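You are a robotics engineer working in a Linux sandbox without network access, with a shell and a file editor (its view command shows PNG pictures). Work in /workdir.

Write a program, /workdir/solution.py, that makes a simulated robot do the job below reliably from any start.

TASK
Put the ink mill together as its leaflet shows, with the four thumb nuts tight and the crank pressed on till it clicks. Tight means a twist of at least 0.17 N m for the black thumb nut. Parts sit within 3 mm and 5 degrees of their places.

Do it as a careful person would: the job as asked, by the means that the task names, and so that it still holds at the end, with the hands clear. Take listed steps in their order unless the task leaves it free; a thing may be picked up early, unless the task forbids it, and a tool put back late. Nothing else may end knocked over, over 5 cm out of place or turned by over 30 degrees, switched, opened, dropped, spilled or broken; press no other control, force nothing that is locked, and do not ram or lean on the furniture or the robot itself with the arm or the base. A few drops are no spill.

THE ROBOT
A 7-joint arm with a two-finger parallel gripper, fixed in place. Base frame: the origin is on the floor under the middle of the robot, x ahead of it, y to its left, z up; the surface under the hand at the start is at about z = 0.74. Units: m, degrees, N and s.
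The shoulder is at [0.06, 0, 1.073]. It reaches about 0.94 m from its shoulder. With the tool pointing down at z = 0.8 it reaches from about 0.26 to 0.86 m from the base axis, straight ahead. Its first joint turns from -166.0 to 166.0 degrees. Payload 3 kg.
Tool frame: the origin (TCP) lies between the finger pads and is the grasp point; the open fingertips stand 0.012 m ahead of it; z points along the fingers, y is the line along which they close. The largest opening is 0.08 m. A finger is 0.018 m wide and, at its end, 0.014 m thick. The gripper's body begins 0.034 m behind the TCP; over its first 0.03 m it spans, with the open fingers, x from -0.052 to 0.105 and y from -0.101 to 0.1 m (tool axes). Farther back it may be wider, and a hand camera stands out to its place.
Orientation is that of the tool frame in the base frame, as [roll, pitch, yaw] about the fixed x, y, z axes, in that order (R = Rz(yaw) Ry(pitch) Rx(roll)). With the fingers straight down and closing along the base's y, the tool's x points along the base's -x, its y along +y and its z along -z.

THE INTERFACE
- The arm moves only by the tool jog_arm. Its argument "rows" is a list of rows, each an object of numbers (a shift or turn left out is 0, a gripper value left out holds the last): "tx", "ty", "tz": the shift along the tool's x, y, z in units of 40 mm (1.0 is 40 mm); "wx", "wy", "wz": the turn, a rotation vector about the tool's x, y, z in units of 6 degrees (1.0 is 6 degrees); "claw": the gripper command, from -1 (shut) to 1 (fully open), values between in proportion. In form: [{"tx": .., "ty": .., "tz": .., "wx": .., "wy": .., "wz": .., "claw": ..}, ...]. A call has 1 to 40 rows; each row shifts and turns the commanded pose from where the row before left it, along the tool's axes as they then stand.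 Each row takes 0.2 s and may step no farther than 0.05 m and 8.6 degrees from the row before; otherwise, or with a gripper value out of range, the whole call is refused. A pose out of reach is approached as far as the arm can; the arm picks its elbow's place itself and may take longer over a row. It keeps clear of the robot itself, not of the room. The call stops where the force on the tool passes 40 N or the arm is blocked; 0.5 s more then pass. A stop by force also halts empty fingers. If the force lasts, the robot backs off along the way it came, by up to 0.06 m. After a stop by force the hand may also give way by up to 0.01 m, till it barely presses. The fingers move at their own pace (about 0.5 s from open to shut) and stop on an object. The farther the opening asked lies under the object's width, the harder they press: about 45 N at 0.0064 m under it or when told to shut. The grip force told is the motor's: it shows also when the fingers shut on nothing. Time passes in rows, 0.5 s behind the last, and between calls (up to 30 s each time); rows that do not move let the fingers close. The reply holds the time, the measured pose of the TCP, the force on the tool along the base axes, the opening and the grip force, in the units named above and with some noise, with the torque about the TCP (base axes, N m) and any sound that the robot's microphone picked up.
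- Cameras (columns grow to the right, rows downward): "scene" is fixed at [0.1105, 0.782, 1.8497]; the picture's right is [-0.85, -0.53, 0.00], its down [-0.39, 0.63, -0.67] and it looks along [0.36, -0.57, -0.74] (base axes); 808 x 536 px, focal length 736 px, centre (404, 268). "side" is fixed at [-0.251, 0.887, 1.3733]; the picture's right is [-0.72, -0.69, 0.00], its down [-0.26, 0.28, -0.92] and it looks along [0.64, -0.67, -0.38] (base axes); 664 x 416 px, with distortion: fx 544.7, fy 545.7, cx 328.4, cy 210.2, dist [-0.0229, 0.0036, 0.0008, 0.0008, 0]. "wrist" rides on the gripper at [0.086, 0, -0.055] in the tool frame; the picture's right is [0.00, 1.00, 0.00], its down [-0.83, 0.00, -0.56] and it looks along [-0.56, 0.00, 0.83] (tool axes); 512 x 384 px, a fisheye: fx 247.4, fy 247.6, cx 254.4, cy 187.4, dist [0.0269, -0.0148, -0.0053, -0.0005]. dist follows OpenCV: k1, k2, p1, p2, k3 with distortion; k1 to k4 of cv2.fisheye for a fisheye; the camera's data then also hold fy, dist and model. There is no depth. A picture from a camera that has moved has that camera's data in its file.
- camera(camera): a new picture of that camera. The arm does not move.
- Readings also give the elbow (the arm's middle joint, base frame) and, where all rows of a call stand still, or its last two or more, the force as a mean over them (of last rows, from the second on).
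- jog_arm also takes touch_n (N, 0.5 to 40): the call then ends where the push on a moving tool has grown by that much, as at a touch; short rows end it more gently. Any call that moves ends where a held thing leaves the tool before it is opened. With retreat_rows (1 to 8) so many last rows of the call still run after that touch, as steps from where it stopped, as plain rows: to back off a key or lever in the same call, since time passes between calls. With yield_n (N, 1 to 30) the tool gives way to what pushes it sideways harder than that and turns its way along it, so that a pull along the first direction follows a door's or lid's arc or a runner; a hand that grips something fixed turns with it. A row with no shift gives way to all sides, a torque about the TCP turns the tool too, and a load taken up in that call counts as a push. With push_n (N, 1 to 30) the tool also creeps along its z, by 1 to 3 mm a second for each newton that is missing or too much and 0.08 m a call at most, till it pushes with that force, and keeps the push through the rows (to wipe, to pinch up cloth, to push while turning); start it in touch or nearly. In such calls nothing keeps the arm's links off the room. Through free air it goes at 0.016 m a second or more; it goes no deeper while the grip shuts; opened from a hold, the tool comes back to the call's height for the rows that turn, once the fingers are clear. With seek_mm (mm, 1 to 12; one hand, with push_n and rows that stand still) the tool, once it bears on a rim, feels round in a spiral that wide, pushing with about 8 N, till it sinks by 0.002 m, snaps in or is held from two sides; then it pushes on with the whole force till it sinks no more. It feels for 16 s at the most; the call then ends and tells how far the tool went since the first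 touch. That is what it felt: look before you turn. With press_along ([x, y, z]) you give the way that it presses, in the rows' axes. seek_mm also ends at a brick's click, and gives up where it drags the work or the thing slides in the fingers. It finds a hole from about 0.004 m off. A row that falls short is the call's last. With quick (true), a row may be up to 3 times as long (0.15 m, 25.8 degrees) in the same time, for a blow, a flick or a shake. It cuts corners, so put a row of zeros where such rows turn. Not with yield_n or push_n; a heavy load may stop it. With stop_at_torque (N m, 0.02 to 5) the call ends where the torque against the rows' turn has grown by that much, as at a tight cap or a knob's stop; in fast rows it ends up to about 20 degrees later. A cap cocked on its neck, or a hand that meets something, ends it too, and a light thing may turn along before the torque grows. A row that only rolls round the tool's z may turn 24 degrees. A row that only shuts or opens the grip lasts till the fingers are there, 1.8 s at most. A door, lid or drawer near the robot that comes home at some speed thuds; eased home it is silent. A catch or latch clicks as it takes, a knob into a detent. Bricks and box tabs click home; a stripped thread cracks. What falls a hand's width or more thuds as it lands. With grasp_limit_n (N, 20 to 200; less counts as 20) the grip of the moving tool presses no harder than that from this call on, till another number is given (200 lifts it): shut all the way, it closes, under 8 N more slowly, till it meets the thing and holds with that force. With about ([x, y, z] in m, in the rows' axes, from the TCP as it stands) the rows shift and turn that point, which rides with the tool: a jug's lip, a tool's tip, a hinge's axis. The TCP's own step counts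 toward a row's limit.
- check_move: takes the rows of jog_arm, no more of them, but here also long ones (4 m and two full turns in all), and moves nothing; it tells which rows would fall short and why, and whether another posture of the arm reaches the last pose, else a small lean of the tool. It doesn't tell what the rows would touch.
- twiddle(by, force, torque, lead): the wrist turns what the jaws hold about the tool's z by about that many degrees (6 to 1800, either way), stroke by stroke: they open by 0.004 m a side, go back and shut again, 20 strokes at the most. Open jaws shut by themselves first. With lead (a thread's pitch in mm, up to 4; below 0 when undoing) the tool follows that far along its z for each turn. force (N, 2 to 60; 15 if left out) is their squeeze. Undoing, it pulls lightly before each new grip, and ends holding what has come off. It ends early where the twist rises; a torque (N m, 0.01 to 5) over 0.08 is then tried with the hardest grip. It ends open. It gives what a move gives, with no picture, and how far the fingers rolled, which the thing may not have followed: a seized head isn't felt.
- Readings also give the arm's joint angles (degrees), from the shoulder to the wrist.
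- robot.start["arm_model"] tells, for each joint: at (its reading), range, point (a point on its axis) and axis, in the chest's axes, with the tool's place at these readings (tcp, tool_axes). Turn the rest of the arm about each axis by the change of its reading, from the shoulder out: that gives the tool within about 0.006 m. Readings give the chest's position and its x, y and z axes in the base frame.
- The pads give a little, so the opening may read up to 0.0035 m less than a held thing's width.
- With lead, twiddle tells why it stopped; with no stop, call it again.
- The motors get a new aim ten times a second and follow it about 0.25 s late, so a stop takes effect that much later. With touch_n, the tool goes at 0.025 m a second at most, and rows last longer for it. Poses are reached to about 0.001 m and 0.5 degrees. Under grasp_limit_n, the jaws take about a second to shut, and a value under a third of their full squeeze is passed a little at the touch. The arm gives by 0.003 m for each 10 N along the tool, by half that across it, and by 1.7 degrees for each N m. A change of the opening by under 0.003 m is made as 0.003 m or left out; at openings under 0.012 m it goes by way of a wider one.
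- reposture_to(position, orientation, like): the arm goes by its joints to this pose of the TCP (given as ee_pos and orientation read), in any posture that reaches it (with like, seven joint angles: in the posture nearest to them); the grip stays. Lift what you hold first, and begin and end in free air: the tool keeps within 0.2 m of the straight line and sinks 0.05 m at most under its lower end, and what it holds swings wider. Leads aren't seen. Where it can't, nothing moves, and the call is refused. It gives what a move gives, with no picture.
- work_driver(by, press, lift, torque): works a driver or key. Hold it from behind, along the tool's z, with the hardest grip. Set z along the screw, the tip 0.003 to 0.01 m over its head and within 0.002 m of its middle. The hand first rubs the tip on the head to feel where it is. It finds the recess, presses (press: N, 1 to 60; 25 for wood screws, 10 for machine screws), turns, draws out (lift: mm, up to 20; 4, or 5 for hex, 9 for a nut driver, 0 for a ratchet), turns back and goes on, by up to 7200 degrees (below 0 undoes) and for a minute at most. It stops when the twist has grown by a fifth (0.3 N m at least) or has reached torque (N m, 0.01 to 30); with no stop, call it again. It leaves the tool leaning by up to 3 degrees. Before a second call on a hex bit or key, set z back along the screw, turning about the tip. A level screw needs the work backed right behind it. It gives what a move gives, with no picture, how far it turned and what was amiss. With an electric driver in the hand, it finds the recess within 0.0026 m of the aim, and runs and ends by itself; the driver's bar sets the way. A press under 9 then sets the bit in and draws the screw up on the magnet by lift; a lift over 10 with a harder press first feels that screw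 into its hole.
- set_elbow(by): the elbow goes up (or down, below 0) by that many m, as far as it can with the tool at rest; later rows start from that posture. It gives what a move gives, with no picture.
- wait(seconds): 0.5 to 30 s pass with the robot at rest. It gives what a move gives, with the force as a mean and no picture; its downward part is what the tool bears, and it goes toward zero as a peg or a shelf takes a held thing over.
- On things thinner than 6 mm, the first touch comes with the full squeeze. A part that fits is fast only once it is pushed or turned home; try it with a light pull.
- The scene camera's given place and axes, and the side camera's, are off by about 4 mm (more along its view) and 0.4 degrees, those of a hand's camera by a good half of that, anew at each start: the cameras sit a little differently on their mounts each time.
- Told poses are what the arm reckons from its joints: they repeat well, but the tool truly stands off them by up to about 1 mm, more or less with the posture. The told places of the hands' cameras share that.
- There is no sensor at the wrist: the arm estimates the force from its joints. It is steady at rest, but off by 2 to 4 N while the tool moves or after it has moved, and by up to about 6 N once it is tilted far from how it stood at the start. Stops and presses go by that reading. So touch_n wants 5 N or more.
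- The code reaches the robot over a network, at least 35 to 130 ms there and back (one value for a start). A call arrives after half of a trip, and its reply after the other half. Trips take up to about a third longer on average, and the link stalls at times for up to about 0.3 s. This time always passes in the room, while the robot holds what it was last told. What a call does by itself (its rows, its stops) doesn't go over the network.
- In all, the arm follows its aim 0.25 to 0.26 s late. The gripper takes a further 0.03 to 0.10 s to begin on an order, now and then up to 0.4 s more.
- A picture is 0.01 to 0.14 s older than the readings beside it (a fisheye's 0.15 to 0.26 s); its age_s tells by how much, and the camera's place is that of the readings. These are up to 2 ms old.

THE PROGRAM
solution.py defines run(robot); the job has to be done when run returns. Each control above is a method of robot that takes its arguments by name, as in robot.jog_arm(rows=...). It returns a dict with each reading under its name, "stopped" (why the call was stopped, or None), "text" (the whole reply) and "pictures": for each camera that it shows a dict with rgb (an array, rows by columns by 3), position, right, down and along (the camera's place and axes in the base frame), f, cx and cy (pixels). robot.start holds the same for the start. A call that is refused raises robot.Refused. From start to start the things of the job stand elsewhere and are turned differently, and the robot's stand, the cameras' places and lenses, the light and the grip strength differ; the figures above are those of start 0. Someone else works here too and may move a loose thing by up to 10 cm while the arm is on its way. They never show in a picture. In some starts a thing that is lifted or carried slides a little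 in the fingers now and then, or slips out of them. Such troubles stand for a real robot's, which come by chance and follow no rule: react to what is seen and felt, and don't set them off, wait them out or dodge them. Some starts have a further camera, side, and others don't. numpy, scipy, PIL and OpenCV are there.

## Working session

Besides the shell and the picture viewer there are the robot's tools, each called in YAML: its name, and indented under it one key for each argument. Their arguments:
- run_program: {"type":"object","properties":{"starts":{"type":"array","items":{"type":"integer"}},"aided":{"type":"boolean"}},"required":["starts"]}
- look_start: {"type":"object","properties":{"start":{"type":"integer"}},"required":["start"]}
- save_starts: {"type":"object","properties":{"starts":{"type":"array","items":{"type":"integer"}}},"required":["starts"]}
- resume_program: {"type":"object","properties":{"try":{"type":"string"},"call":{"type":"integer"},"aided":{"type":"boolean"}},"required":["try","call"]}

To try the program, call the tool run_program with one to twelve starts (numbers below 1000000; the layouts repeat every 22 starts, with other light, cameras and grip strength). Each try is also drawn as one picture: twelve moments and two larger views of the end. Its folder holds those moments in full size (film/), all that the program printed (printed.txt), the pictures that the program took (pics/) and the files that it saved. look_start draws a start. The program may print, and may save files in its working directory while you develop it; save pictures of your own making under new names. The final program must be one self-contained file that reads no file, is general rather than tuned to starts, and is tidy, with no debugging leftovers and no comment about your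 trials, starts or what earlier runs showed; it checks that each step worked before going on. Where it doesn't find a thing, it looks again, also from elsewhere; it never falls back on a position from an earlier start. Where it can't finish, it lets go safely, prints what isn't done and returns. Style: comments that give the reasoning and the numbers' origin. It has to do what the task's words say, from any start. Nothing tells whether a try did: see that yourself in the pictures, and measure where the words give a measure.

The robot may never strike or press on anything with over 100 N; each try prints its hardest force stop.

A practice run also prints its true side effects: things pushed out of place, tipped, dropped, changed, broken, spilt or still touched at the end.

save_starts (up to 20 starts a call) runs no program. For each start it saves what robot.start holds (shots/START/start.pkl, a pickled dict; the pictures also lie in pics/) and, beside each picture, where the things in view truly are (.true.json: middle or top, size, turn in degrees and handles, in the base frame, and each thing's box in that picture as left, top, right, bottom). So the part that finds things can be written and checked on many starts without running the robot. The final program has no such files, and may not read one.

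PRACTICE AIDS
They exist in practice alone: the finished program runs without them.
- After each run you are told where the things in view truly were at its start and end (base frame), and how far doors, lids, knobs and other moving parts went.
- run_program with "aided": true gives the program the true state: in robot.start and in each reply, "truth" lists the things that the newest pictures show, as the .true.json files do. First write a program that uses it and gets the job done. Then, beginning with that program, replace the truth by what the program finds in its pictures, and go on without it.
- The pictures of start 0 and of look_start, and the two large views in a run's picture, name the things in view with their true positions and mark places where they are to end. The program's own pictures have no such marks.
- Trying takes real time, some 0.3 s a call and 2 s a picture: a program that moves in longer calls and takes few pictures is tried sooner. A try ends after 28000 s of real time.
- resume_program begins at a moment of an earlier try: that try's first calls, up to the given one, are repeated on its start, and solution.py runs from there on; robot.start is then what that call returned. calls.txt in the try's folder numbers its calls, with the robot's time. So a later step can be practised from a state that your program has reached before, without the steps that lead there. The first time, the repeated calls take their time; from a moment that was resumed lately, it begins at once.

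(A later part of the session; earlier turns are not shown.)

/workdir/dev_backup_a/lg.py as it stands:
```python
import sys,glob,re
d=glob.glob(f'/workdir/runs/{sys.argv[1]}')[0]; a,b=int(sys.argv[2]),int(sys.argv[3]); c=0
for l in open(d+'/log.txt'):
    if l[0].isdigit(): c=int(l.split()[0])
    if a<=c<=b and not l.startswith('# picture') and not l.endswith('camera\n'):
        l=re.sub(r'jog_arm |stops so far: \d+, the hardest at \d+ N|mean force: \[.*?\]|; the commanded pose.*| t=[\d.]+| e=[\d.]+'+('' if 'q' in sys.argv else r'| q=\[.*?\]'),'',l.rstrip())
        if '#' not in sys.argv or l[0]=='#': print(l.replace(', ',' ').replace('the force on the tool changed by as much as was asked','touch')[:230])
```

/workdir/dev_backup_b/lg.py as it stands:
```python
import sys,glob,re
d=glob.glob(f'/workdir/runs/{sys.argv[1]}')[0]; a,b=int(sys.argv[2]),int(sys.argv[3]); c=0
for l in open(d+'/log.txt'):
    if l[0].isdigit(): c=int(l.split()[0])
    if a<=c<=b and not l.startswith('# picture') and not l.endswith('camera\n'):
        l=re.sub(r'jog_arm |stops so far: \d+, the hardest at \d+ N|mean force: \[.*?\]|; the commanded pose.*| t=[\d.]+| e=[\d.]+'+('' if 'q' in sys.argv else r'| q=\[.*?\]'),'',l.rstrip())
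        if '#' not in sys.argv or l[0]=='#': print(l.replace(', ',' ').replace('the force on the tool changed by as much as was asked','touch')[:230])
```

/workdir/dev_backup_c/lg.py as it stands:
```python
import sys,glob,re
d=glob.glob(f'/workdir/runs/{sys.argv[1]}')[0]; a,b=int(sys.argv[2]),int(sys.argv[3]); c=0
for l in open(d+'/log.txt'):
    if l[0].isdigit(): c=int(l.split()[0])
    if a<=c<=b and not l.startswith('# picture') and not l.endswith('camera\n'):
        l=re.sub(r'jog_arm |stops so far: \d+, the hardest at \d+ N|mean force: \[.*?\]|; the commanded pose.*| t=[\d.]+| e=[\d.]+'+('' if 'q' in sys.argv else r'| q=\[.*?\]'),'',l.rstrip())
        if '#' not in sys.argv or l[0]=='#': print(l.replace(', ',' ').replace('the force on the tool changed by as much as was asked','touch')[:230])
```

```bash
cd /workdir/dev; cat p3_find.py
```

```text
# ---------------------------------------------------------------- finding things

TABLE_Z = 0.74  # told by the task
SHOULDER = np.array([0.06, 0.0, 1.073])

# Hue (degrees), saturation and brightness of each colour, as ranges, after the
# picture has been divided by the colour of the table around it.
COLOURS = {
    "green": ((100, 180), (0.16, 1), (0, 9)),
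    "blue": ((205, 240), (0.22, 1), (0.2, 9)),
    "brass": ((31, 62), (0.25, 1), (0.2, 9)),
    "brown": ((10, 32), (0.25, 0.78), (0.15, 1.0)),
    "copper": ((10, 36), (0.48, 1), (0.3, 9)),
    "red": ((-15, 12), (0.35, 1), (0.2, 9)),
    "black": ((-60, 300), (0, 0.25), (0, 0.63)),
    "sheen": ((-60, 300), (0, 0.25), (0, 0.88)),  # black that faces up
    "white": ((-60, 300), (0, 0.18), (1.16, 9)),
    "shiny": ((-60, 300), (0, 0.18), (1.12, 9)),  # steel that faces up
    "steel": ((-60, 300), (0, 0.2), (0, 9)),
    "dull": ((-60, 300), (0, 0.2), (0, 1.3)),
    "table": ((-60, 300), (0, 0.12), (0.62, 1.2)),
}


def tints(view):
    """Red and blue against green (logarithms) at every fourth pixel, and where these may be the table's."""
    grid, small = view.grid(4), view.smooth[::4, ::4] + 1
    plain = view.inside(grid) & (small.min(2) > 0.55 * small.max(2)) & (small.max(2) > 30)
    near = plain & (np.linalg.norm(view.on_level(grid, TABLE_Z)[..., :2] - (0.45, 0), axis=-1) < 0.5)
    return np.log(small[..., ::2] / small[..., 1:2]), plain, near if near.sum() > 500 else plain


def table_tint(view):
    """In a wide view the table has the commonest plain colour: climbs to the peak of the tints."""
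    tint, _, near = tints(view)
    peak = np.median(tint[near], axis=0)
    for width in (0.1, 0.06, 0.04):
        weights = np.exp(-0.5 * np.sum((tint[near] - peak) ** 2, axis=1) / width ** 2)
        peak = np.average(tint[near], axis=0, weights=weights + 1e-9)
    return peak


def colour_maps(view):
    """For each colour a map of the picture that tells where it shows; "open" is what isn't covered."""
    if not hasattr(view, "maps"):
        peak = table_tint(view) if view.tint is None else view.tint
        tint, plain, near = tints(view)
        grey = np.exp(-0.5 * np.sum((tint - peak) ** 2, axis=2) / 0.04 ** 2) * plain
        grid, green = view.grid(4), view.smooth[::4, ::4, 1] + 1
        light = np.full_like(green, np.median(green[grey * near >= 0.5 * np.max(grey * near)]))
        for width, blur in ((0.35, 16), (0.15, 7)):  # follow the shadows, pass over the things
            w = (grey * np.exp(-0.5 * (np.log(green / light) / width) ** 2)).astype(np.float32)
            light = ((cv2.GaussianBlur(w * green, (0, 0), blur) + 0.01 * light)
                     / (cv2.GaussianBlur(w, (0, 0), blur) + 0.01))
        table = cv2.resize(light, tuple(view.size))[..., None] * np.exp([peak[0], 0, peak[1]])
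        hsv = cv2.cvtColor(((view.smooth + 1) / table).astype(np.float32), cv2.COLOR_RGB2HSV)
        hsv[..., 0] = (hsv[..., 0] + 60) % 360 - 60
        view.hsv = hsv  #DEV
        seen = view.inside(view.grid())
        view.maps = {name: (cv2.inRange(hsv, *np.array(box, float).T) > 0) & seen
                     for name, box in COLOURS.items()}
        behind = covered(view, view.eye + view.rays(grid).reshape(-1, 3), view.cover, MM)
        view.maps["open"] = seen & (cv2.resize(np.float32(behind).reshape(grid.shape[:2]),
                                               tuple(view.size)) == 0)
    return view.maps


def edge_maps(view):
    """For each of eight directions, how steep an edge runs across it near each pixel, 0 to 1."""
    if not hasattr(view, "slopes"):
        gx, gy = (cv2.Sobel(view.smooth, -1, *d, scale=0.125) for d in ((1, 0), (0, 1)))
        view.slopes = []
        for a in np.arange(8) * np.pi / 8:
            along, over = (np.sqrt(((gx * c + gy * s) ** 2).sum(2))
                           for c, s in ((np.cos(a), np.sin(a)), (-np.sin(a), np.cos(a))))
            slope = np.maximum(over - along, 0).astype(np.float32)
            view.slopes.append(cv2.blur(cv2.dilate(slope / (slope + 8), np.ones((3, 3))), (3, 3)))
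        view.slopes = np.array(view.slopes)
    return view.slopes


def shows(view, colour, pixels):
    """Whether these pixels have that colour."""
    u, v = np.clip(np.rint(pixels).astype(int), 0, view.size - 1).T
    return colour_maps(view)[colour][v, u]


def blobs(view, colour, cover):
    """Patches of a colour: the area (m^2), points on the table behind it, whether it is cut short.

    The patches are taken a second time without their thin parts, which may
    join a thing to a shadow or to its neighbour.
    """
    maps, found = colour_maps(view), []
    v, u = np.nonzero(maps[colour] & maps["open"])
    floor = view.on_level(np.c_[u, v], TABLE_Z)
    keep = np.flatnonzero((np.linalg.norm(floor[:, :2] - SHOULDER[:2], axis=1) < 1.05)  # in reach
                          & (unit(floor - view.eye)[:, 2] < -0.55))  # not seen at too flat an angle
    keep = keep[~covered(view, floor[keep], cover, 2 * MM)]
    v, u, floor = v[keep], u[keep], floor[keep]
    area = (np.linalg.norm(floor - view.eye, axis=1) / view.focal[0]) ** 2
    mask = np.zeros(view.rgb.shape[:2], np.uint8)
    mask[v, u] = 1
    border = cv2.dilate(np.uint8(~maps["open"] | (maps[colour] & (mask == 0))),
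                        np.ones((5, 5), np.uint8))[v, u] > 0
    for thin in (3, 11):
        disc = cv2.getStructuringElement(cv2.MORPH_ELLIPSE, (thin, thin))
        core = cv2.dilate(cv2.morphologyEx(mask, cv2.MORPH_OPEN, disc), np.ones((3, 3), np.uint8))
        label = cv2.connectedComponents(core)[1][v, u]
        for k in np.flatnonzero(np.bincount(label, minlength=1) > 15):
            size, blob = area[label == k].sum(), floor[label == k]
            if k and not any(np.linalg.norm(blob.mean(0) - b.mean(0)) < 0.004 for _, b, _ in found):
                found.append((size, blob[::len(blob) // 120 + 1],
                              thin > 3 or border[label == k].any()))
    return found


class Kind:
    """One kind of part: its shape, the colours that give it away and the ways it can lie.

    `rests` are turns of the shape, the usual ones first, and `usual` is their
    number; `period` is the turn about the vertical that leaves it looking the
    same. A hold is a place for the TCP, the line of closing and the width there.
    `plain` tells how plainly the part stands out where it usually lies.
    """

    def __init__(self, name, shape, seeds, period, rests=(pose(),), usual=1, holds=(), grain=2.0,
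                 plain=1.0):
        self.name, self.shape, self.period, self.usual, self.plain = name, shape, period, usual, plain
        self.holds = [(np.array(at) * MM, axis, width * MM) for at, axis, width in holds]
        self.skin, self.normals, self.colours = shape.skin(grain * MM)
        self.seeds = {c: (self.skin[self.colours == c].mean(0),  # its middle, its mean outline
                          np.sum(self.colours == c) * (grain * MM) ** 2 / 4) for c in seeds}
        self.middle, self.radius = shape.middle, shape.radius
        self.centre = self.skin.mean(0)  # near enough its centre of mass
        self.rests = [shift(z=R[2, 3] - apply(pose(R=R[:3, :3]), shape.corners)[:, 2].min())
                      @ pose(R=R[:3, :3]) for R in rests]
        painted = np.flatnonzero(self.colours != None)  # noqa: E711
        self.painted = painted[::len(painted) // 500 + 1]
        self.core = (self.skin - 1.5 * MM * self.normals)[self.painted]
        self.points = np.r_[shape.skin(4 * MM)[0], shape.corners]  # what the hand may not touch

    def on_table(self, T):
        """The pose moved up or down till the part touches the table."""
        return raised(T, TABLE_Z - apply(T, self.shape.corners)[:, 2].min())

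    def tilt(self, T):
        """By how many degrees the part lies off its usual rests."""
        return min(angle(T[2, :3], rest[2, :3]) for rest in self.rests[:self.usual])

    def rests_about(self, T, axis):
        """The turns about a level axis after which the part lies still on the table.

        These are the lows of its centre of mass. With each comes how far it
        could be tipped either way and still fall back. All are in degrees.
        """
        angles = np.arange(-180, 180)
        arms = (self.shape.corners - self.centre) @ T[:3, :3].T
        height = -(np.outer(np.cos(np.radians(angles)), arms[:, 2])
                   + np.outer(np.sin(np.radians(angles)), arms @ cross(EZ, axis))).min(1)
        rising = np.roll(height, -1) > height
        highs = angles[np.roll(rising, 1) & ~rising]
        return [(low, ((low - highs) % 360).min(), ((highs - low) % 360).min())
                for low in angles[rising & ~np.roll(rising, 1)]]

    def likeness(self, view, T, cover=None):
        """The share of the part's visible skin that has the right colour.

        With `cover` given, also tells what share of the skin is in sight at all.
        """
        eye, pick = apply(inv(T), view.eye), self.painted
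        facing = np.sum(unit(eye - self.skin[pick]) * self.normals[pick], axis=1)
        pick, facing = pick[facing > 0.2], facing[facing > 0.2]
        if cover is not None:
            own = self.shape.hides(self.skin[pick], eye)
            pick, facing = pick[~own], facing[~own]
        world = apply(T, self.skin[pick])
        pixels = view.project(world)
        weight = facing * view.inside(pixels) * (
            shows(view, "open", pixels) if cover is None
            else ~covered(view, world, [*cover, *view.cover]))
        right, colours = np.zeros(len(pick)), self.colours[pick]
        up = self.normals[pick] @ T[2, :3] > 0.75  # the light comes from above
        colours[((colours == "shiny") | (colours == "white")) & ~up] = "steel"
        colours[(colours == "black") & up] = "sheen"
        for colour in set(colours):
            right[colours == colour] = shows(view, colour, pixels[colours == colour])
        share = weight @ right / max(weight.sum(), 1e-9)
        return share if cover is None else (share, weight.sum() / max(facing.sum(), 1e-9))


# A find's mark is a product of three shares (see `examine`): over SURE each is
# about 0.8 or more; under LIKELY, 0.7 each, it is taken for a brush or a shadow.
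SURE, LIKELY = 0.55, 0.33

# How far a thing may be from where it is expected: along x, y, z (m) and about them (rad).
ON_TABLE = (0.02, 0.02, 1e-6, 1e-6, 1e-6, 0.5)
PROPPED = (0.01, 0.01, 0.01, 0.2, 0.2, 0.3)  # it has fallen against another thing
NARROW, WIDE = (5, 3, 2), (14, 8, 4, 2, 2)  # how many pixels away edges are sought, round by round


def fit(shape, views, T, spread=ON_TABLE, reaches=NARROW, cover=(), axes=None):
    """Moves a shape till its edges meet those in the views.

    `spread` tells how far it may well lie from T, along and about `axes`: by
    default the base's axes, through the shape's middle. Gives the pose and
    the share of its edges that were seen.
    """
    if axes is None:
        axes = pose(apply(T, shape.corners.mean(0)))
    rest, x = inv(axes) @ T, np.zeros(6)
    for reach in reaches:
        edges = [Edges(v, shape, axes @ motion(x) @ rest, reach, [*cover, *v.cover]) for v in views]

        def misses(y):
            return np.concatenate([e.misses(axes @ motion(y) @ rest) for e in edges])

        x = solve(misses, np.concatenate([e.weight for e in edges]), x, spread, 0.45 * reach)
    T = axes @ motion(x) @ rest
    return T, np.average([e.support(T) for e in edges], weights=[len(e.points) + 1e-9 for e in edges])


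def guesses(kind, view, blob, colour, rest):
    """Poses of a part, resting that way, that would explain a blob; the best first."""
    anchor = apply(rest, kind.seeds[colour][0])
    middle = blob.mean(0) + anchor[2] / (view.eye[2] - TABLE_Z) * (view.eye - blob.mean(0))

    def posed(x):
        return (shift(*middle[:2], TABLE_Z) @ turn(EZ, x[2])
                @ shift(x[0] - anchor[0], x[1] - anchor[1]) @ rest)

    @functools.lru_cache(maxsize=None)
    def outline(yaw):
        eye = apply(inv(posed((0, 0, yaw))), view.eye)
        points, tangents = (a[::len(a) // 150 + 1] for a in kind.shape.outline(eye))
        return np.array([points, points + MM * tangents])

    def merit(x):
        T = posed(x)
        at, beyond = view.project(apply(T, outline(round(x[2], -1))))
        way = np.rint(np.arctan2(*(beyond - at).T[::-1]) * 8 / np.pi).astype(int) % 8
        u, v = np.clip(np.rint(at).astype(int), 0, view.size - 1).T
        return (edge_maps(view)[way, v, u].mean() * kind.likeness(view, T)
                * covered(view, blob, [(kind.shape, T)], 1.5 * MM).mean())

    step = min(15, np.degrees(0.008 / kind.radius))
    period = kind.period if rest is kind.rests[0] else 360
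    yaws = np.linspace(0, period, max(1, int(period / step)), endpoint=False)
    merits = np.array([merit((0, 0, a)) for a in yaws])
    peaks = np.flatnonzero((merits >= np.roll(merits, 1)) & (merits >= np.roll(merits, -1))
                           & (merits > max(0.05, 0.7 * merits.max())))
    found = []
    for k in sorted(peaks, key=lambda k: -merits[k])[:3]:
        x, best = np.array([0, 0, yaws[k]]), merits[k]
        for size in (6, 2):
            for move in np.diag([size * MM, size * MM, step * size / 12 * (period > 0)]):
                for sign in SIDES:
                    while move.any() and (better := merit(x + sign * move)) > best + 1e-3:
                        x, best = x + sign * move, better
        found.append((best, posed(x)))
    return [T for best, T in sorted(found, key=lambda f: -f[0]) if best > 0.1]


def on_bare_table(kind, view, T, cover):
    """The share of a narrow band round the part that shows the table."""
    eye, own = apply(inv(T), view.eye), kind.skin[::len(kind.skin) // 150 + 1]
    u, v = across(kind.middle - eye)
    band = np.concatenate([own + 6 * MM * way for way in (u, v, -u, -v)])
    band = apply(T, band[~kind.shape.hides(eye + 2 * (band - eye), eye, 2 * MM)])
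    pixels = view.project(band)
    pixels = pixels[view.inside(pixels)]
    pixels = pixels[~covered(view, view.on_level(pixels, TABLE_Z), [*cover, *view.cover], 2 * MM)]
    return (np.sum(shows(view, "dull", pixels)) + 1) / (len(pixels) + 1)


def overlap(kind, T, shape, place, share=0.05):
    """Whether a part at T would lie inside another thing."""
    T = inv(place) @ T
    return (np.linalg.norm(apply(T, kind.middle) - shape.middle) < kind.radius + shape.radius
            and np.mean(shape.depth(apply(T, kind.core)) > 0) > share)


def examine(kind, views, T, cover, reaches=NARROW, spread=ON_TABLE):
    """Fits a part that lies on the table to the views that show it best.

    Gives its pose and a mark from 0 to 1: the share of its edges that are
    seen, times the share of its skin that has the right colour, times the
    share of bare table round it.
    """
    middle = apply(T, kind.middle)
    near = [v for v in views if v.inside(v.project(middle), 8)]
    near = sorted(near, key=lambda v: np.linalg.norm(v.eye - middle) / v.focal[0])[:4]
    sight = [kind.likeness(v, T, cover)[1] / np.linalg.norm(v.eye - middle) for v in near]
    best = [near[k] for k in np.argsort(sight)[::-1][:2] if sight[k] > 0.65 * max(sight) > 0]
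    if not best:
        return T, 0.0
    # Rounded edges look up to 1.5 mm lower than they are, which a second view notices.
    level, spread = T[2, 3], np.maximum(spread, (0, 0, 0.5 * MM * (len(best) - 1), 0, 0, 0))
    T, support = fit(kind.shape, best, T, spread, reaches, cover)
    if any(overlap(kind, T, shape, place) for shape, place in cover):
        return T, 0.0
    shares, seen = np.array([kind.likeness(v, T, cover) for v in best]).T
    shares *= [min(1, 1.25 * on_bare_table(kind, v, T, cover)) for v in best]
    return (raised(T, np.clip(level - T[2, 3], 0, 1.5 * MM)),
            support * np.average(shares, weights=seen + 1e-9) * min(1, 1.7 * seen.max()) / kind.plain)


def examine_fallen(kind, views, T, cover, reaches=NARROW):
    """As `examine`, for a part that may also lean on something. That has to fit clearly better."""
    flat, mark = examine(kind, views, T, cover, reaches)
    if mark < 0.7:
        propped, other = examine(kind, views, flat, cover, WIDE, PROPPED)
        low = apply(propped, kind.shape.corners)[:, 2].min() - TABLE_Z
        if -0.003 < low < 0.025 and 0.8 * other > mark:
            return propped, 0.8 * other
    return flat, mark


def detect(kinds, views, cover, fallen=False):
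    """Parts of these kinds in the views, outside `cover`: (mark, kind, pose), the best first.

    Parts that have `fallen` may lie any way up.
    """
    patches = []
    for colour in {c for kind in kinds for c in kind.seeds}:
        for view in views:
            for area, blob, cut in blobs(view, colour, cover):
                pixel = np.linalg.norm(blob.mean(0) - view.eye) / view.focal[0]
                patches.append(((cut, pixel), view, colour, area, blob))
    found = []
    for _, view, colour, area, blob in sorted(patches, key=lambda p: p[0]):
        sure = [(kind.shape, T) for mark, kind, T in found if mark > SURE]
        if covered(view, blob, sure, 3 * MM).mean() > 0.85:
            continue
        for kind in kinds:
            if colour in kind.seeds and 0.2 < area / kind.seeds[colour][1] < 2.5:
                for rest in kind.rests[:None if fallen else kind.usual]:
                    for T in guesses(kind, view, blob, colour, rest):
                        others = [other for other in sure if not overlap(kind, T, *other)]
                        T, mark = (examine_fallen if fallen else examine)(
                            kind, views, T, [*cover, *others])
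                        found.append((mark, kind, T))
    kept = []
    for mark, kind, T in sorted(found, key=lambda f: -f[0]):
        if mark > 0.6 * LIKELY and not any(overlap(kind, T, k.shape, place) for _, k, place in kept):
            kept.append((mark, kind, T))
    return kept


def identify(kind, views, T, cover):
    """Makes sure from close views how a part lies near T: as thought, end for end, or another way up."""
    middle = apply(T, kind.middle)
    found = [examine_fallen(kind, views, about(middle, turn(EZ, a)) @ T, cover, WIDE) for a in (0, 180)]
    found += [(other, mark) for mark, _, other in detect([kind], views, cover, fallen=True)
              if np.linalg.norm(apply(other, kind.middle) - middle) < kind.radius + 0.01]
    note("identify", [(f[1], kind.tilt(f[0])) for f in found])  #DEV
    return max(found, key=lambda f: f[1])


def calibrate(pictures, frame, covers):
    """The hand camera's true seat and the frame's pose, from pictures round the frame."""
    spread = [3 * MM] * 3 + [0.007] * 3 + [0.02, 0.02, 0.3 * MM, 1e-3, 1e-3, 0.1]
    x, views = np.zeros(12), [View(p) for p in pictures]
    for reach in (16, 10, 6, 4, 3, 2, 2):
        for v in views:
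            v.T = v.told @ motion(x[:6])
        edges = [Edges(v, FRAME.shape, frame @ motion(x[6:]), reach, c) for v, c in zip(views, covers)]

        def misses(y):
            return np.concatenate([e.misses(frame @ motion(y[6:]), e.view.told @ motion(y[:6]))
                                   for e in edges])

        x = solve(misses, np.concatenate([e.weight for e in edges]), x, spread, 0.45 * reach)
    frame = frame @ motion(x[6:])
    return motion(x[:6]), frame, np.mean([e.support(frame) for e in edges])


def find_leaflet(views, frame):
    """The leaflet stands by the frame and faces the robot; its rim is brighter than all round it.

    Its print has edges too, so the likeliest places are all fitted. Gives the best, as `fit` does.
    """
    rim, way = LEAFLET.shape.points[::4], LEAFLET.shape.tangents[::4]
    inward = 0.012 * unit(np.cross(way, np.cross(rim.mean(0) - rim, way)))
    places = np.mgrid[-0.4:0.41:0.02, -0.4:0.41:0.02, 0:1].reshape(3, -1).T + frame[:3, 3]
    yaws = heading(frame[:3, 3] - SHOULDER) + np.arange(-60, 61, 5)
    merits = np.zeros((len(places), len(yaws)))
    for view in views:
        light = np.log(cv2.GaussianBlur(view.smooth.mean(2), (0, 0), 1.5) + 5)
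        light[~colour_maps(view)["open"] | colour_maps(view)["green"]] = np.nan
        for k, yaw in enumerate(yaws):
            a, b = (view.project(apply(turn(EZ, yaw), rim + j * inward) + places[:, None]) for j in SIDES)
            merits[:, k] += np.nansum(np.tanh(5 * (view.sample(b, light) - view.sample(a, light))), axis=1)
    return max((fit(LEAFLET.shape, views, pose(places[k]) @ turn(EZ, yaws[merits[k].argmax()]),
                    ON_TABLE, (20, *WIDE), [(FRAME.shape, frame)])
                for k in np.argsort(-merits.max(1))[:50]), key=lambda found: found[1])


def round_holds(z, width):
    return [((0, 0, z), turn(EZ, a)[:3, 0], width) for a in range(0, 180, 30)]


ON_SIDE, ON_END, UPSIDE_DOWN = turn(EX, 90), turn(EY, 90), turn(EX, 180)
ON_RACK, ON_ARM = shift(z=5.3 * MM), shift(z=-2.4 * MM)  # the crank lies on its arm, not its hub
LEAFLET = Kind("leaflet", leaflet_shape(), [], 360, grain=10)
FRAME = Kind("frame", frame_shape(), ["green"], 360, grain=4)

# The heights of the holds keep the fingertips (12 mm beyond the TCP) above
# what lies round the part in the mill: ribs, collars, the cap bars. The later
# holds are for parts that are hemmed in or have fallen over.
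DISH = Kind("dish", dish_shape(), ["blue"], 180, holds=[
    ((0, 0, 20.5), EX, 54), *[((0, k * 38.3, 18), EY, 2.5) for k in SIDES],
    *[((k * 25.6, 0, 18), EX, 2.5) for k in SIDES]])
BLOCK = Kind("bearing block", block_shape(), ["brass"], 180, (pose(), ON_SIDE, ON_END, UPSIDE_DOWN),
             holds=[((0, 0, 15), EY, 14.8), ((0, 0, 14), EX, 25.8)], grain=1.5)
# The rollers lie on a wooden rack, and the drive roller is as grey as the table.
ROLLER = Kind("white roller", roller_shape(False), ["white"], 360, (ON_RACK, pose()), plain=0.9,
              holds=[((0, 4, 4), EX, 36.4), ((0, 0, 21.5), EY, 55)])
DRIVE = Kind("drive roller", roller_shape(True), ["brown"], 360, (ON_RACK, pose()), plain=0.8,
             holds=[((0, 0, 21.5), EY, 55), ((0, 4, 4), EX, 36.4)])
BAR = Kind("cap bar", bar_shape(), ["shiny"], 180, (pose(), ON_SIDE), holds=[
    ((0, 0, 15.5), EY, 14), *[((k * 42, 0, 14), EY, 14) for k in SIDES],
    *[((0, 0, z), EX, 41.6) for z in (25.5, 21)], ((0, 0, 6), EZ, 12)])
NUT = Kind("thumb nut", nut_shape(), ["black"], 0, (pose(), UPSIDE_DOWN, ON_SIDE, turn(EX, 46.5)),
           holds=round_holds(14.5, 23.4))
HOPPER = Kind("hopper", hopper_shape(), ["copper"], 180, (pose(), turn(EY, 68), UPSIDE_DOWN),
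              holds=round_holds(33, 44) + [((0, k * 45, 12), EX, 26) for k in SIDES])
GUARD = Kind("guard", guard_shape(), ["red"], 360, (pose(), ON_SIDE, inv(ON_SIDE)), grain=3, holds=[
    ((0, 0, 75), EY, 15.8), *[((k * 62, 0, 70), EY, 15.8) for k in SIDES],
    *[((k * 66.2, 0, z), EX, 13.4) for k in SIDES for z in (10, 50)]])
CRANK = Kind("crank", crank_shape(), ["brown"], 360,
             (ON_ARM @ ON_END, ON_ARM @ inv(ON_END), inv(ON_SIDE)), usual=2, holds=[
                 ((0, -17, 0), EZ, 17.8), ((0, -19.5, 0), EZ, 17.8), ((0, -25, -39.6), EZ, 14.5),
                 ((0, -3, -24), EY, 5.5), ((0, -14, 0), EX, 17.8)])
WANTED = {DISH: 1, BLOCK: 6, ROLLER: 2, DRIVE: 1, BAR: 2, NUT: 4, HOPPER: 1, GUARD: 1, CRANK: 1}
```

```bash
cd /workdir/dev; cat p4_arm.py; for s in 51 47 50 49 45 38; do python lg.py 024_start$s 0 30 | grep -E "from above|calibrated|leaflet"; done
```

```text
# ---------------------------------------------------------------- the arm

DOWN = pose(R=np.diag([-1.0, 1.0, -1.0]))  # fingers down, camera on the side of -x
FINGERTIP = 0.012  # beyond the TCP
FLANGE_TO_TCP, WRIST_OFFSET = 0.21, 0.088  # from the arm model's joint axes
UPPER_ARM, FOREARM = 0.3266, 0.3928  # shoulder to elbow to wrist
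FOREARM_RADIUS = 0.075  # from the fixed cameras' pictures, with some air
LONGEST = 0.7145  # of the two together, with the elbow still bent the right way
TOUCH = 6  # N; the force reading is off by up to 4 N in motion


def posture(T):
    """The elbow and the wrist's centre, and the angles of joints 6 and 7, with the tool at T.

    This is the posture of longest reach: elbow up, wrist on the shoulder's side.
    """
    axis = T[:3, 2]
    top = T[:3, 3] - FLANGE_TO_TCP * axis
    toward = unit(SHOULDER - top - ((SHOULDER - top) @ axis) * axis)
    wrist = top + WRIST_OFFSET * toward
    reach = np.linalg.norm(wrist - SHOULDER)
    out = (wrist - SHOULDER) / reach
    along = np.clip((UPPER_ARM ** 2 - FOREARM ** 2 + reach ** 2) / (2 * reach), -UPPER_ARM, UPPER_ARM)
    elbow = (SHOULDER + along * out
             + np.sqrt(UPPER_ARM ** 2 - along ** 2) * unit((axis @ out) * out - axis))
    forearm = unit(wrist - elbow)
    bend = np.degrees(np.arctan2(-forearm @ toward, forearm @ axis))
    roll = np.degrees(np.arctan2(-toward @ T[:3, 1], toward @ T[:3, 0]))
    return elbow, wrist, bend, (roll + 225) % 360 - 225


def polar(T):
    """A pose as distance, bearing and height from the shoulder, lean (two numbers) and spin."""
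    bearing = heading(T[:3, 3] - SHOULDER)
    R = (turn(EZ, -bearing) @ T)[:3, :3]
    lean = unit(np.cross(-EZ, R[:, 2])) * angle(-EZ, R[:, 2])
    spin = heading(-(Rotation.from_rotvec(-lean, degrees=True).apply(R[:, 0])))
    return np.array([np.linalg.norm((T[:3, 3] - SHOULDER)[:2]), bearing, T[2, 3], *lean[:2],
                     (spin + 135) % 360 - 135])


def from_polar(x):
    lean = pose(R=Rotation.from_rotvec((x[3], x[4], 0), degrees=True).as_matrix())
    return (shift(*SHOULDER[:2], x[2]) @ turn(EZ, x[1]) @ shift(x[0]) @ lean
            @ turn(EZ, x[5]) @ DOWN)


def straight(A, B, step, degrees=7.0):
    """Poses on the straight way from A (left out) to B."""
    distance, turned = gap(A, B)
    n = max(1, int(np.ceil(max(distance / step, turned / degrees))))
    x = numbers(inv(A) @ B)
    return [A @ motion(x * k / n) for k in range(1, n + 1)]


def curved(*stops):
    """Poses on the way through polar stops (the first left out), within a row's limits each."""
    poses = []
    for x, y in zip(stops, stops[1:]):
        change = np.abs(y - x)
        far = np.linalg.norm([change[0], max(x[0], y[0]) * np.radians(change[1]), change[2]])
        turned = abs(y[1] + y[5] - x[1] - x[5]) + np.hypot(*change[3:5]) + 0.8 * change[1]
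        n = int(np.ceil(max(far / 0.035, turned / 7.5) - 0.01))
        poses += [from_polar(x + (y - x) * (k + 1) / n) for k in range(n)]
    return poses


def within_reach(T, slack=0):
    """Whether the arm gets there with room left in its elbow and its last two joints.

    A slack of 1 loosens the limits a little, one of -1 tightens them.
    """
    _, wrist, bend, roll = posture(T)
    return (0.21 - 0.02 * slack < np.linalg.norm(wrist - SHOULDER) < LONGEST + 0.002 * slack
            and -5 < bend < 160 and abs(roll + 45) < 147 + 10 * slack)


def eased(x):
    """A polar pose, drawn in or stood up by as little as the arm needs to get there."""
    for share, pull in itertools.product((1, 0.8, 0.6, 0.4), np.arange(0, 0.05, 0.005)):
        y = x * (1, 1, 1, share, share, 1) - (pull, 0, 0, 0, 0, 0)
        if within_reach(from_polar(y)):
            return y
    return x


class Arm:
    """The robot's controls in terms of poses. `T` is the tool's measured pose."""

    def __init__(self, robot):
        self.robot, self.clicks = robot, 0
        self.read(robot.start)

    def read(self, reply):
        self.T = pose(reply["ee_pos"],
                      Rotation.from_euler("xyz", reply["orientation"], degrees=True).as_matrix())
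        self.force = np.array(reply["contact_force"])  #DEV
        self.twist = -np.array(reply["wrist_torque"]) @ self.T[:3, 2]  # against a clockwise roll
        self.width, self.elbow = reply["width"], reply["elbow"]
        self.stopped, self.text = reply["stopped"], reply["text"]
        self.clicks += "snap" in self.text or "click" in self.text

    def follow(self, poses, opening=None, **options):
        """Moves through the poses, one a row. Tells whether it came to the last.

        Rows are counted from the measured pose, so the arm's lag never adds up.
        """
        rows = []
        for before, after in zip([self.T, *poses], poses):
            x = numbers(inv(before) @ after)
            rows.append(dict(zip(("tx", "ty", "tz", "wx", "wy", "wz"),
                                 map(float, np.r_[x[:3] / 0.04, np.degrees(x[3:]) / 6]))))
        if opening is not None:
            rows[0]["claw"] = float(np.clip(opening / 0.04 - 1, -1, 1))
        for first in range(0, len(rows), 40):
            self.read(self.robot.jog_arm(rows=rows[first:first + 40], **options))
            if self.stopped or "out of reach" in self.text:
                return False
        return True

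    def move(self, T, step=0.02, **options):
        """Goes straight to T and rests a moment, so that a picture would be a fresh one."""
        return self.follow([*straight(self.T, T, step), T], **options)

    def swing(self, distance, bearing, height, spin=0):
        """Takes the open hand, fingers down, to a polar pose: up first, or down last."""
        here, there = polar(self.T), np.array([distance, bearing, TABLE_Z + height, 0, 0, spin])
        corner = np.r_[(here if here[2] < there[2] else there)[:2], max(here[2], there[2]), there[3:]]
        self.raise_elbow()
        self.follow([*curved(here, corner, there), from_polar(there)], 0.08)

    def feel(self, T, step=0.004, touch=TOUCH):
        """Goes straight to T unless it touches something. Tells whether the way was free."""
        return self.follow(straight(self.T, T, step), touch_n=touch)

    def settle(self, T, tolerance=0.5 * MM, degrees=0.4):
        """Nudges the tool to T: the joints stick, so it goes in jumps of up to 1 mm."""
        for gain in (0.9, 0.7, 0.6, 0.5):
            miss = numbers(inv(self.T) @ T)
            if np.linalg.norm(miss[:3]) < tolerance and np.degrees(np.linalg.norm(miss[3:])) < degrees:
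                return
            self.move(self.T @ motion(gain * miss))

    def roll(self, degrees, step=20.0):
        """Turns the tool about its own axis, clockwise as seen from behind it."""
        n = max(1, int(np.ceil(abs(degrees) / step)))
        self.read(self.robot.jog_arm(rows=[{"wz": float(degrees) / n / 6}] * n))

    def press(self, way, force, **options):
        """Pushes that way (base axes) for a second."""
        along = [float(a) for a in way @ self.T[:3, :3]]
        self.read(self.robot.jog_arm(rows=[{}] * 5, push_n=force, press_along=along, **options))

    def grip(self, opening):
        if not self.follow([self.T], opening=opening):  # a jolt halts the fingers
            self.follow([self.T], opening=opening)

    def raise_elbow(self):
        """Left to itself the elbow drifts sideways, till a joint of the shoulder is at its end."""
        if np.linalg.norm(self.elbow - posture(self.T)[0]) > 0.08:
            self.read(self.robot.set_elbow(by=0.3))
            note("elbow", np.linalg.norm(self.elbow - posture(self.T)[0]))  #DEV

    def untangle(self):
        """Takes a fresh posture, so high up that the swing meets nothing."""
        _, bearing, _, *turned = polar(self.T)
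        self.move(raised(self.T, 0.04))
        self.move(from_polar((0.55, bearing, TABLE_Z + 0.38, *turned)), 0.03)
        T = from_polar((0.55, bearing, TABLE_Z + 0.38, 0, 0, 0))
        try:
            self.read(self.robot.reposture_to(
                position=T[:3, 3].tolist(), like=[float(bearing), 0, 0, 105, 0, 70, -45],
                orientation=Rotation.from_matrix(T[:3, :3]).as_euler("xyz", degrees=True).tolist()))
        except self.robot.Refused:
            self.raise_elbow()
# from above 0.753 [0.699 30.3] [0.669 30.8]
# calibrated [-1.9 -2.1 -2.6 | -0.2 0.1 0.2] 0.811
# leaflet 1 [0.178 0.00667]
# from above 0.484 [0.632 -15.9] [0.645 -15.4]
# calibrated [-0.6 1.4 -6.5 | -0.2 0.2 0.1] 0.822
# leaflet 1 [0.168 0.0437]
# from above 0.51 [0.617 -11.2] [0.631 -12]
# calibrated [-0.1 -0.6 2.5 | -0.2 -0.0 0.1] 0.614
# leaflet 1 [0.16 0.0309]
# from above 0.51 [0.617 -11.1] [0.619 -11]
# calibrated [-0.1 -2.2 5.9 | -0.0 0.1 0.1] 0.805
# leaflet 0.993 [0.182 0.000143]
# from above 0.669 [0.661 -6.08] [0.669 -6.15]
# calibrated [-0.0 -0.3 0.2 | -0.1 0.0 -0.0] 0.702
# leaflet 1 [0.183 -8.94e-06]
# from above 0.574 [0.642 -59.4] [0.648 -59.5]
# calibrated [-2.8 -0.8 2.9 | -0.3 0.0 0.2] 0.664
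# leaflet 1 [0.16 -0.0421]
```

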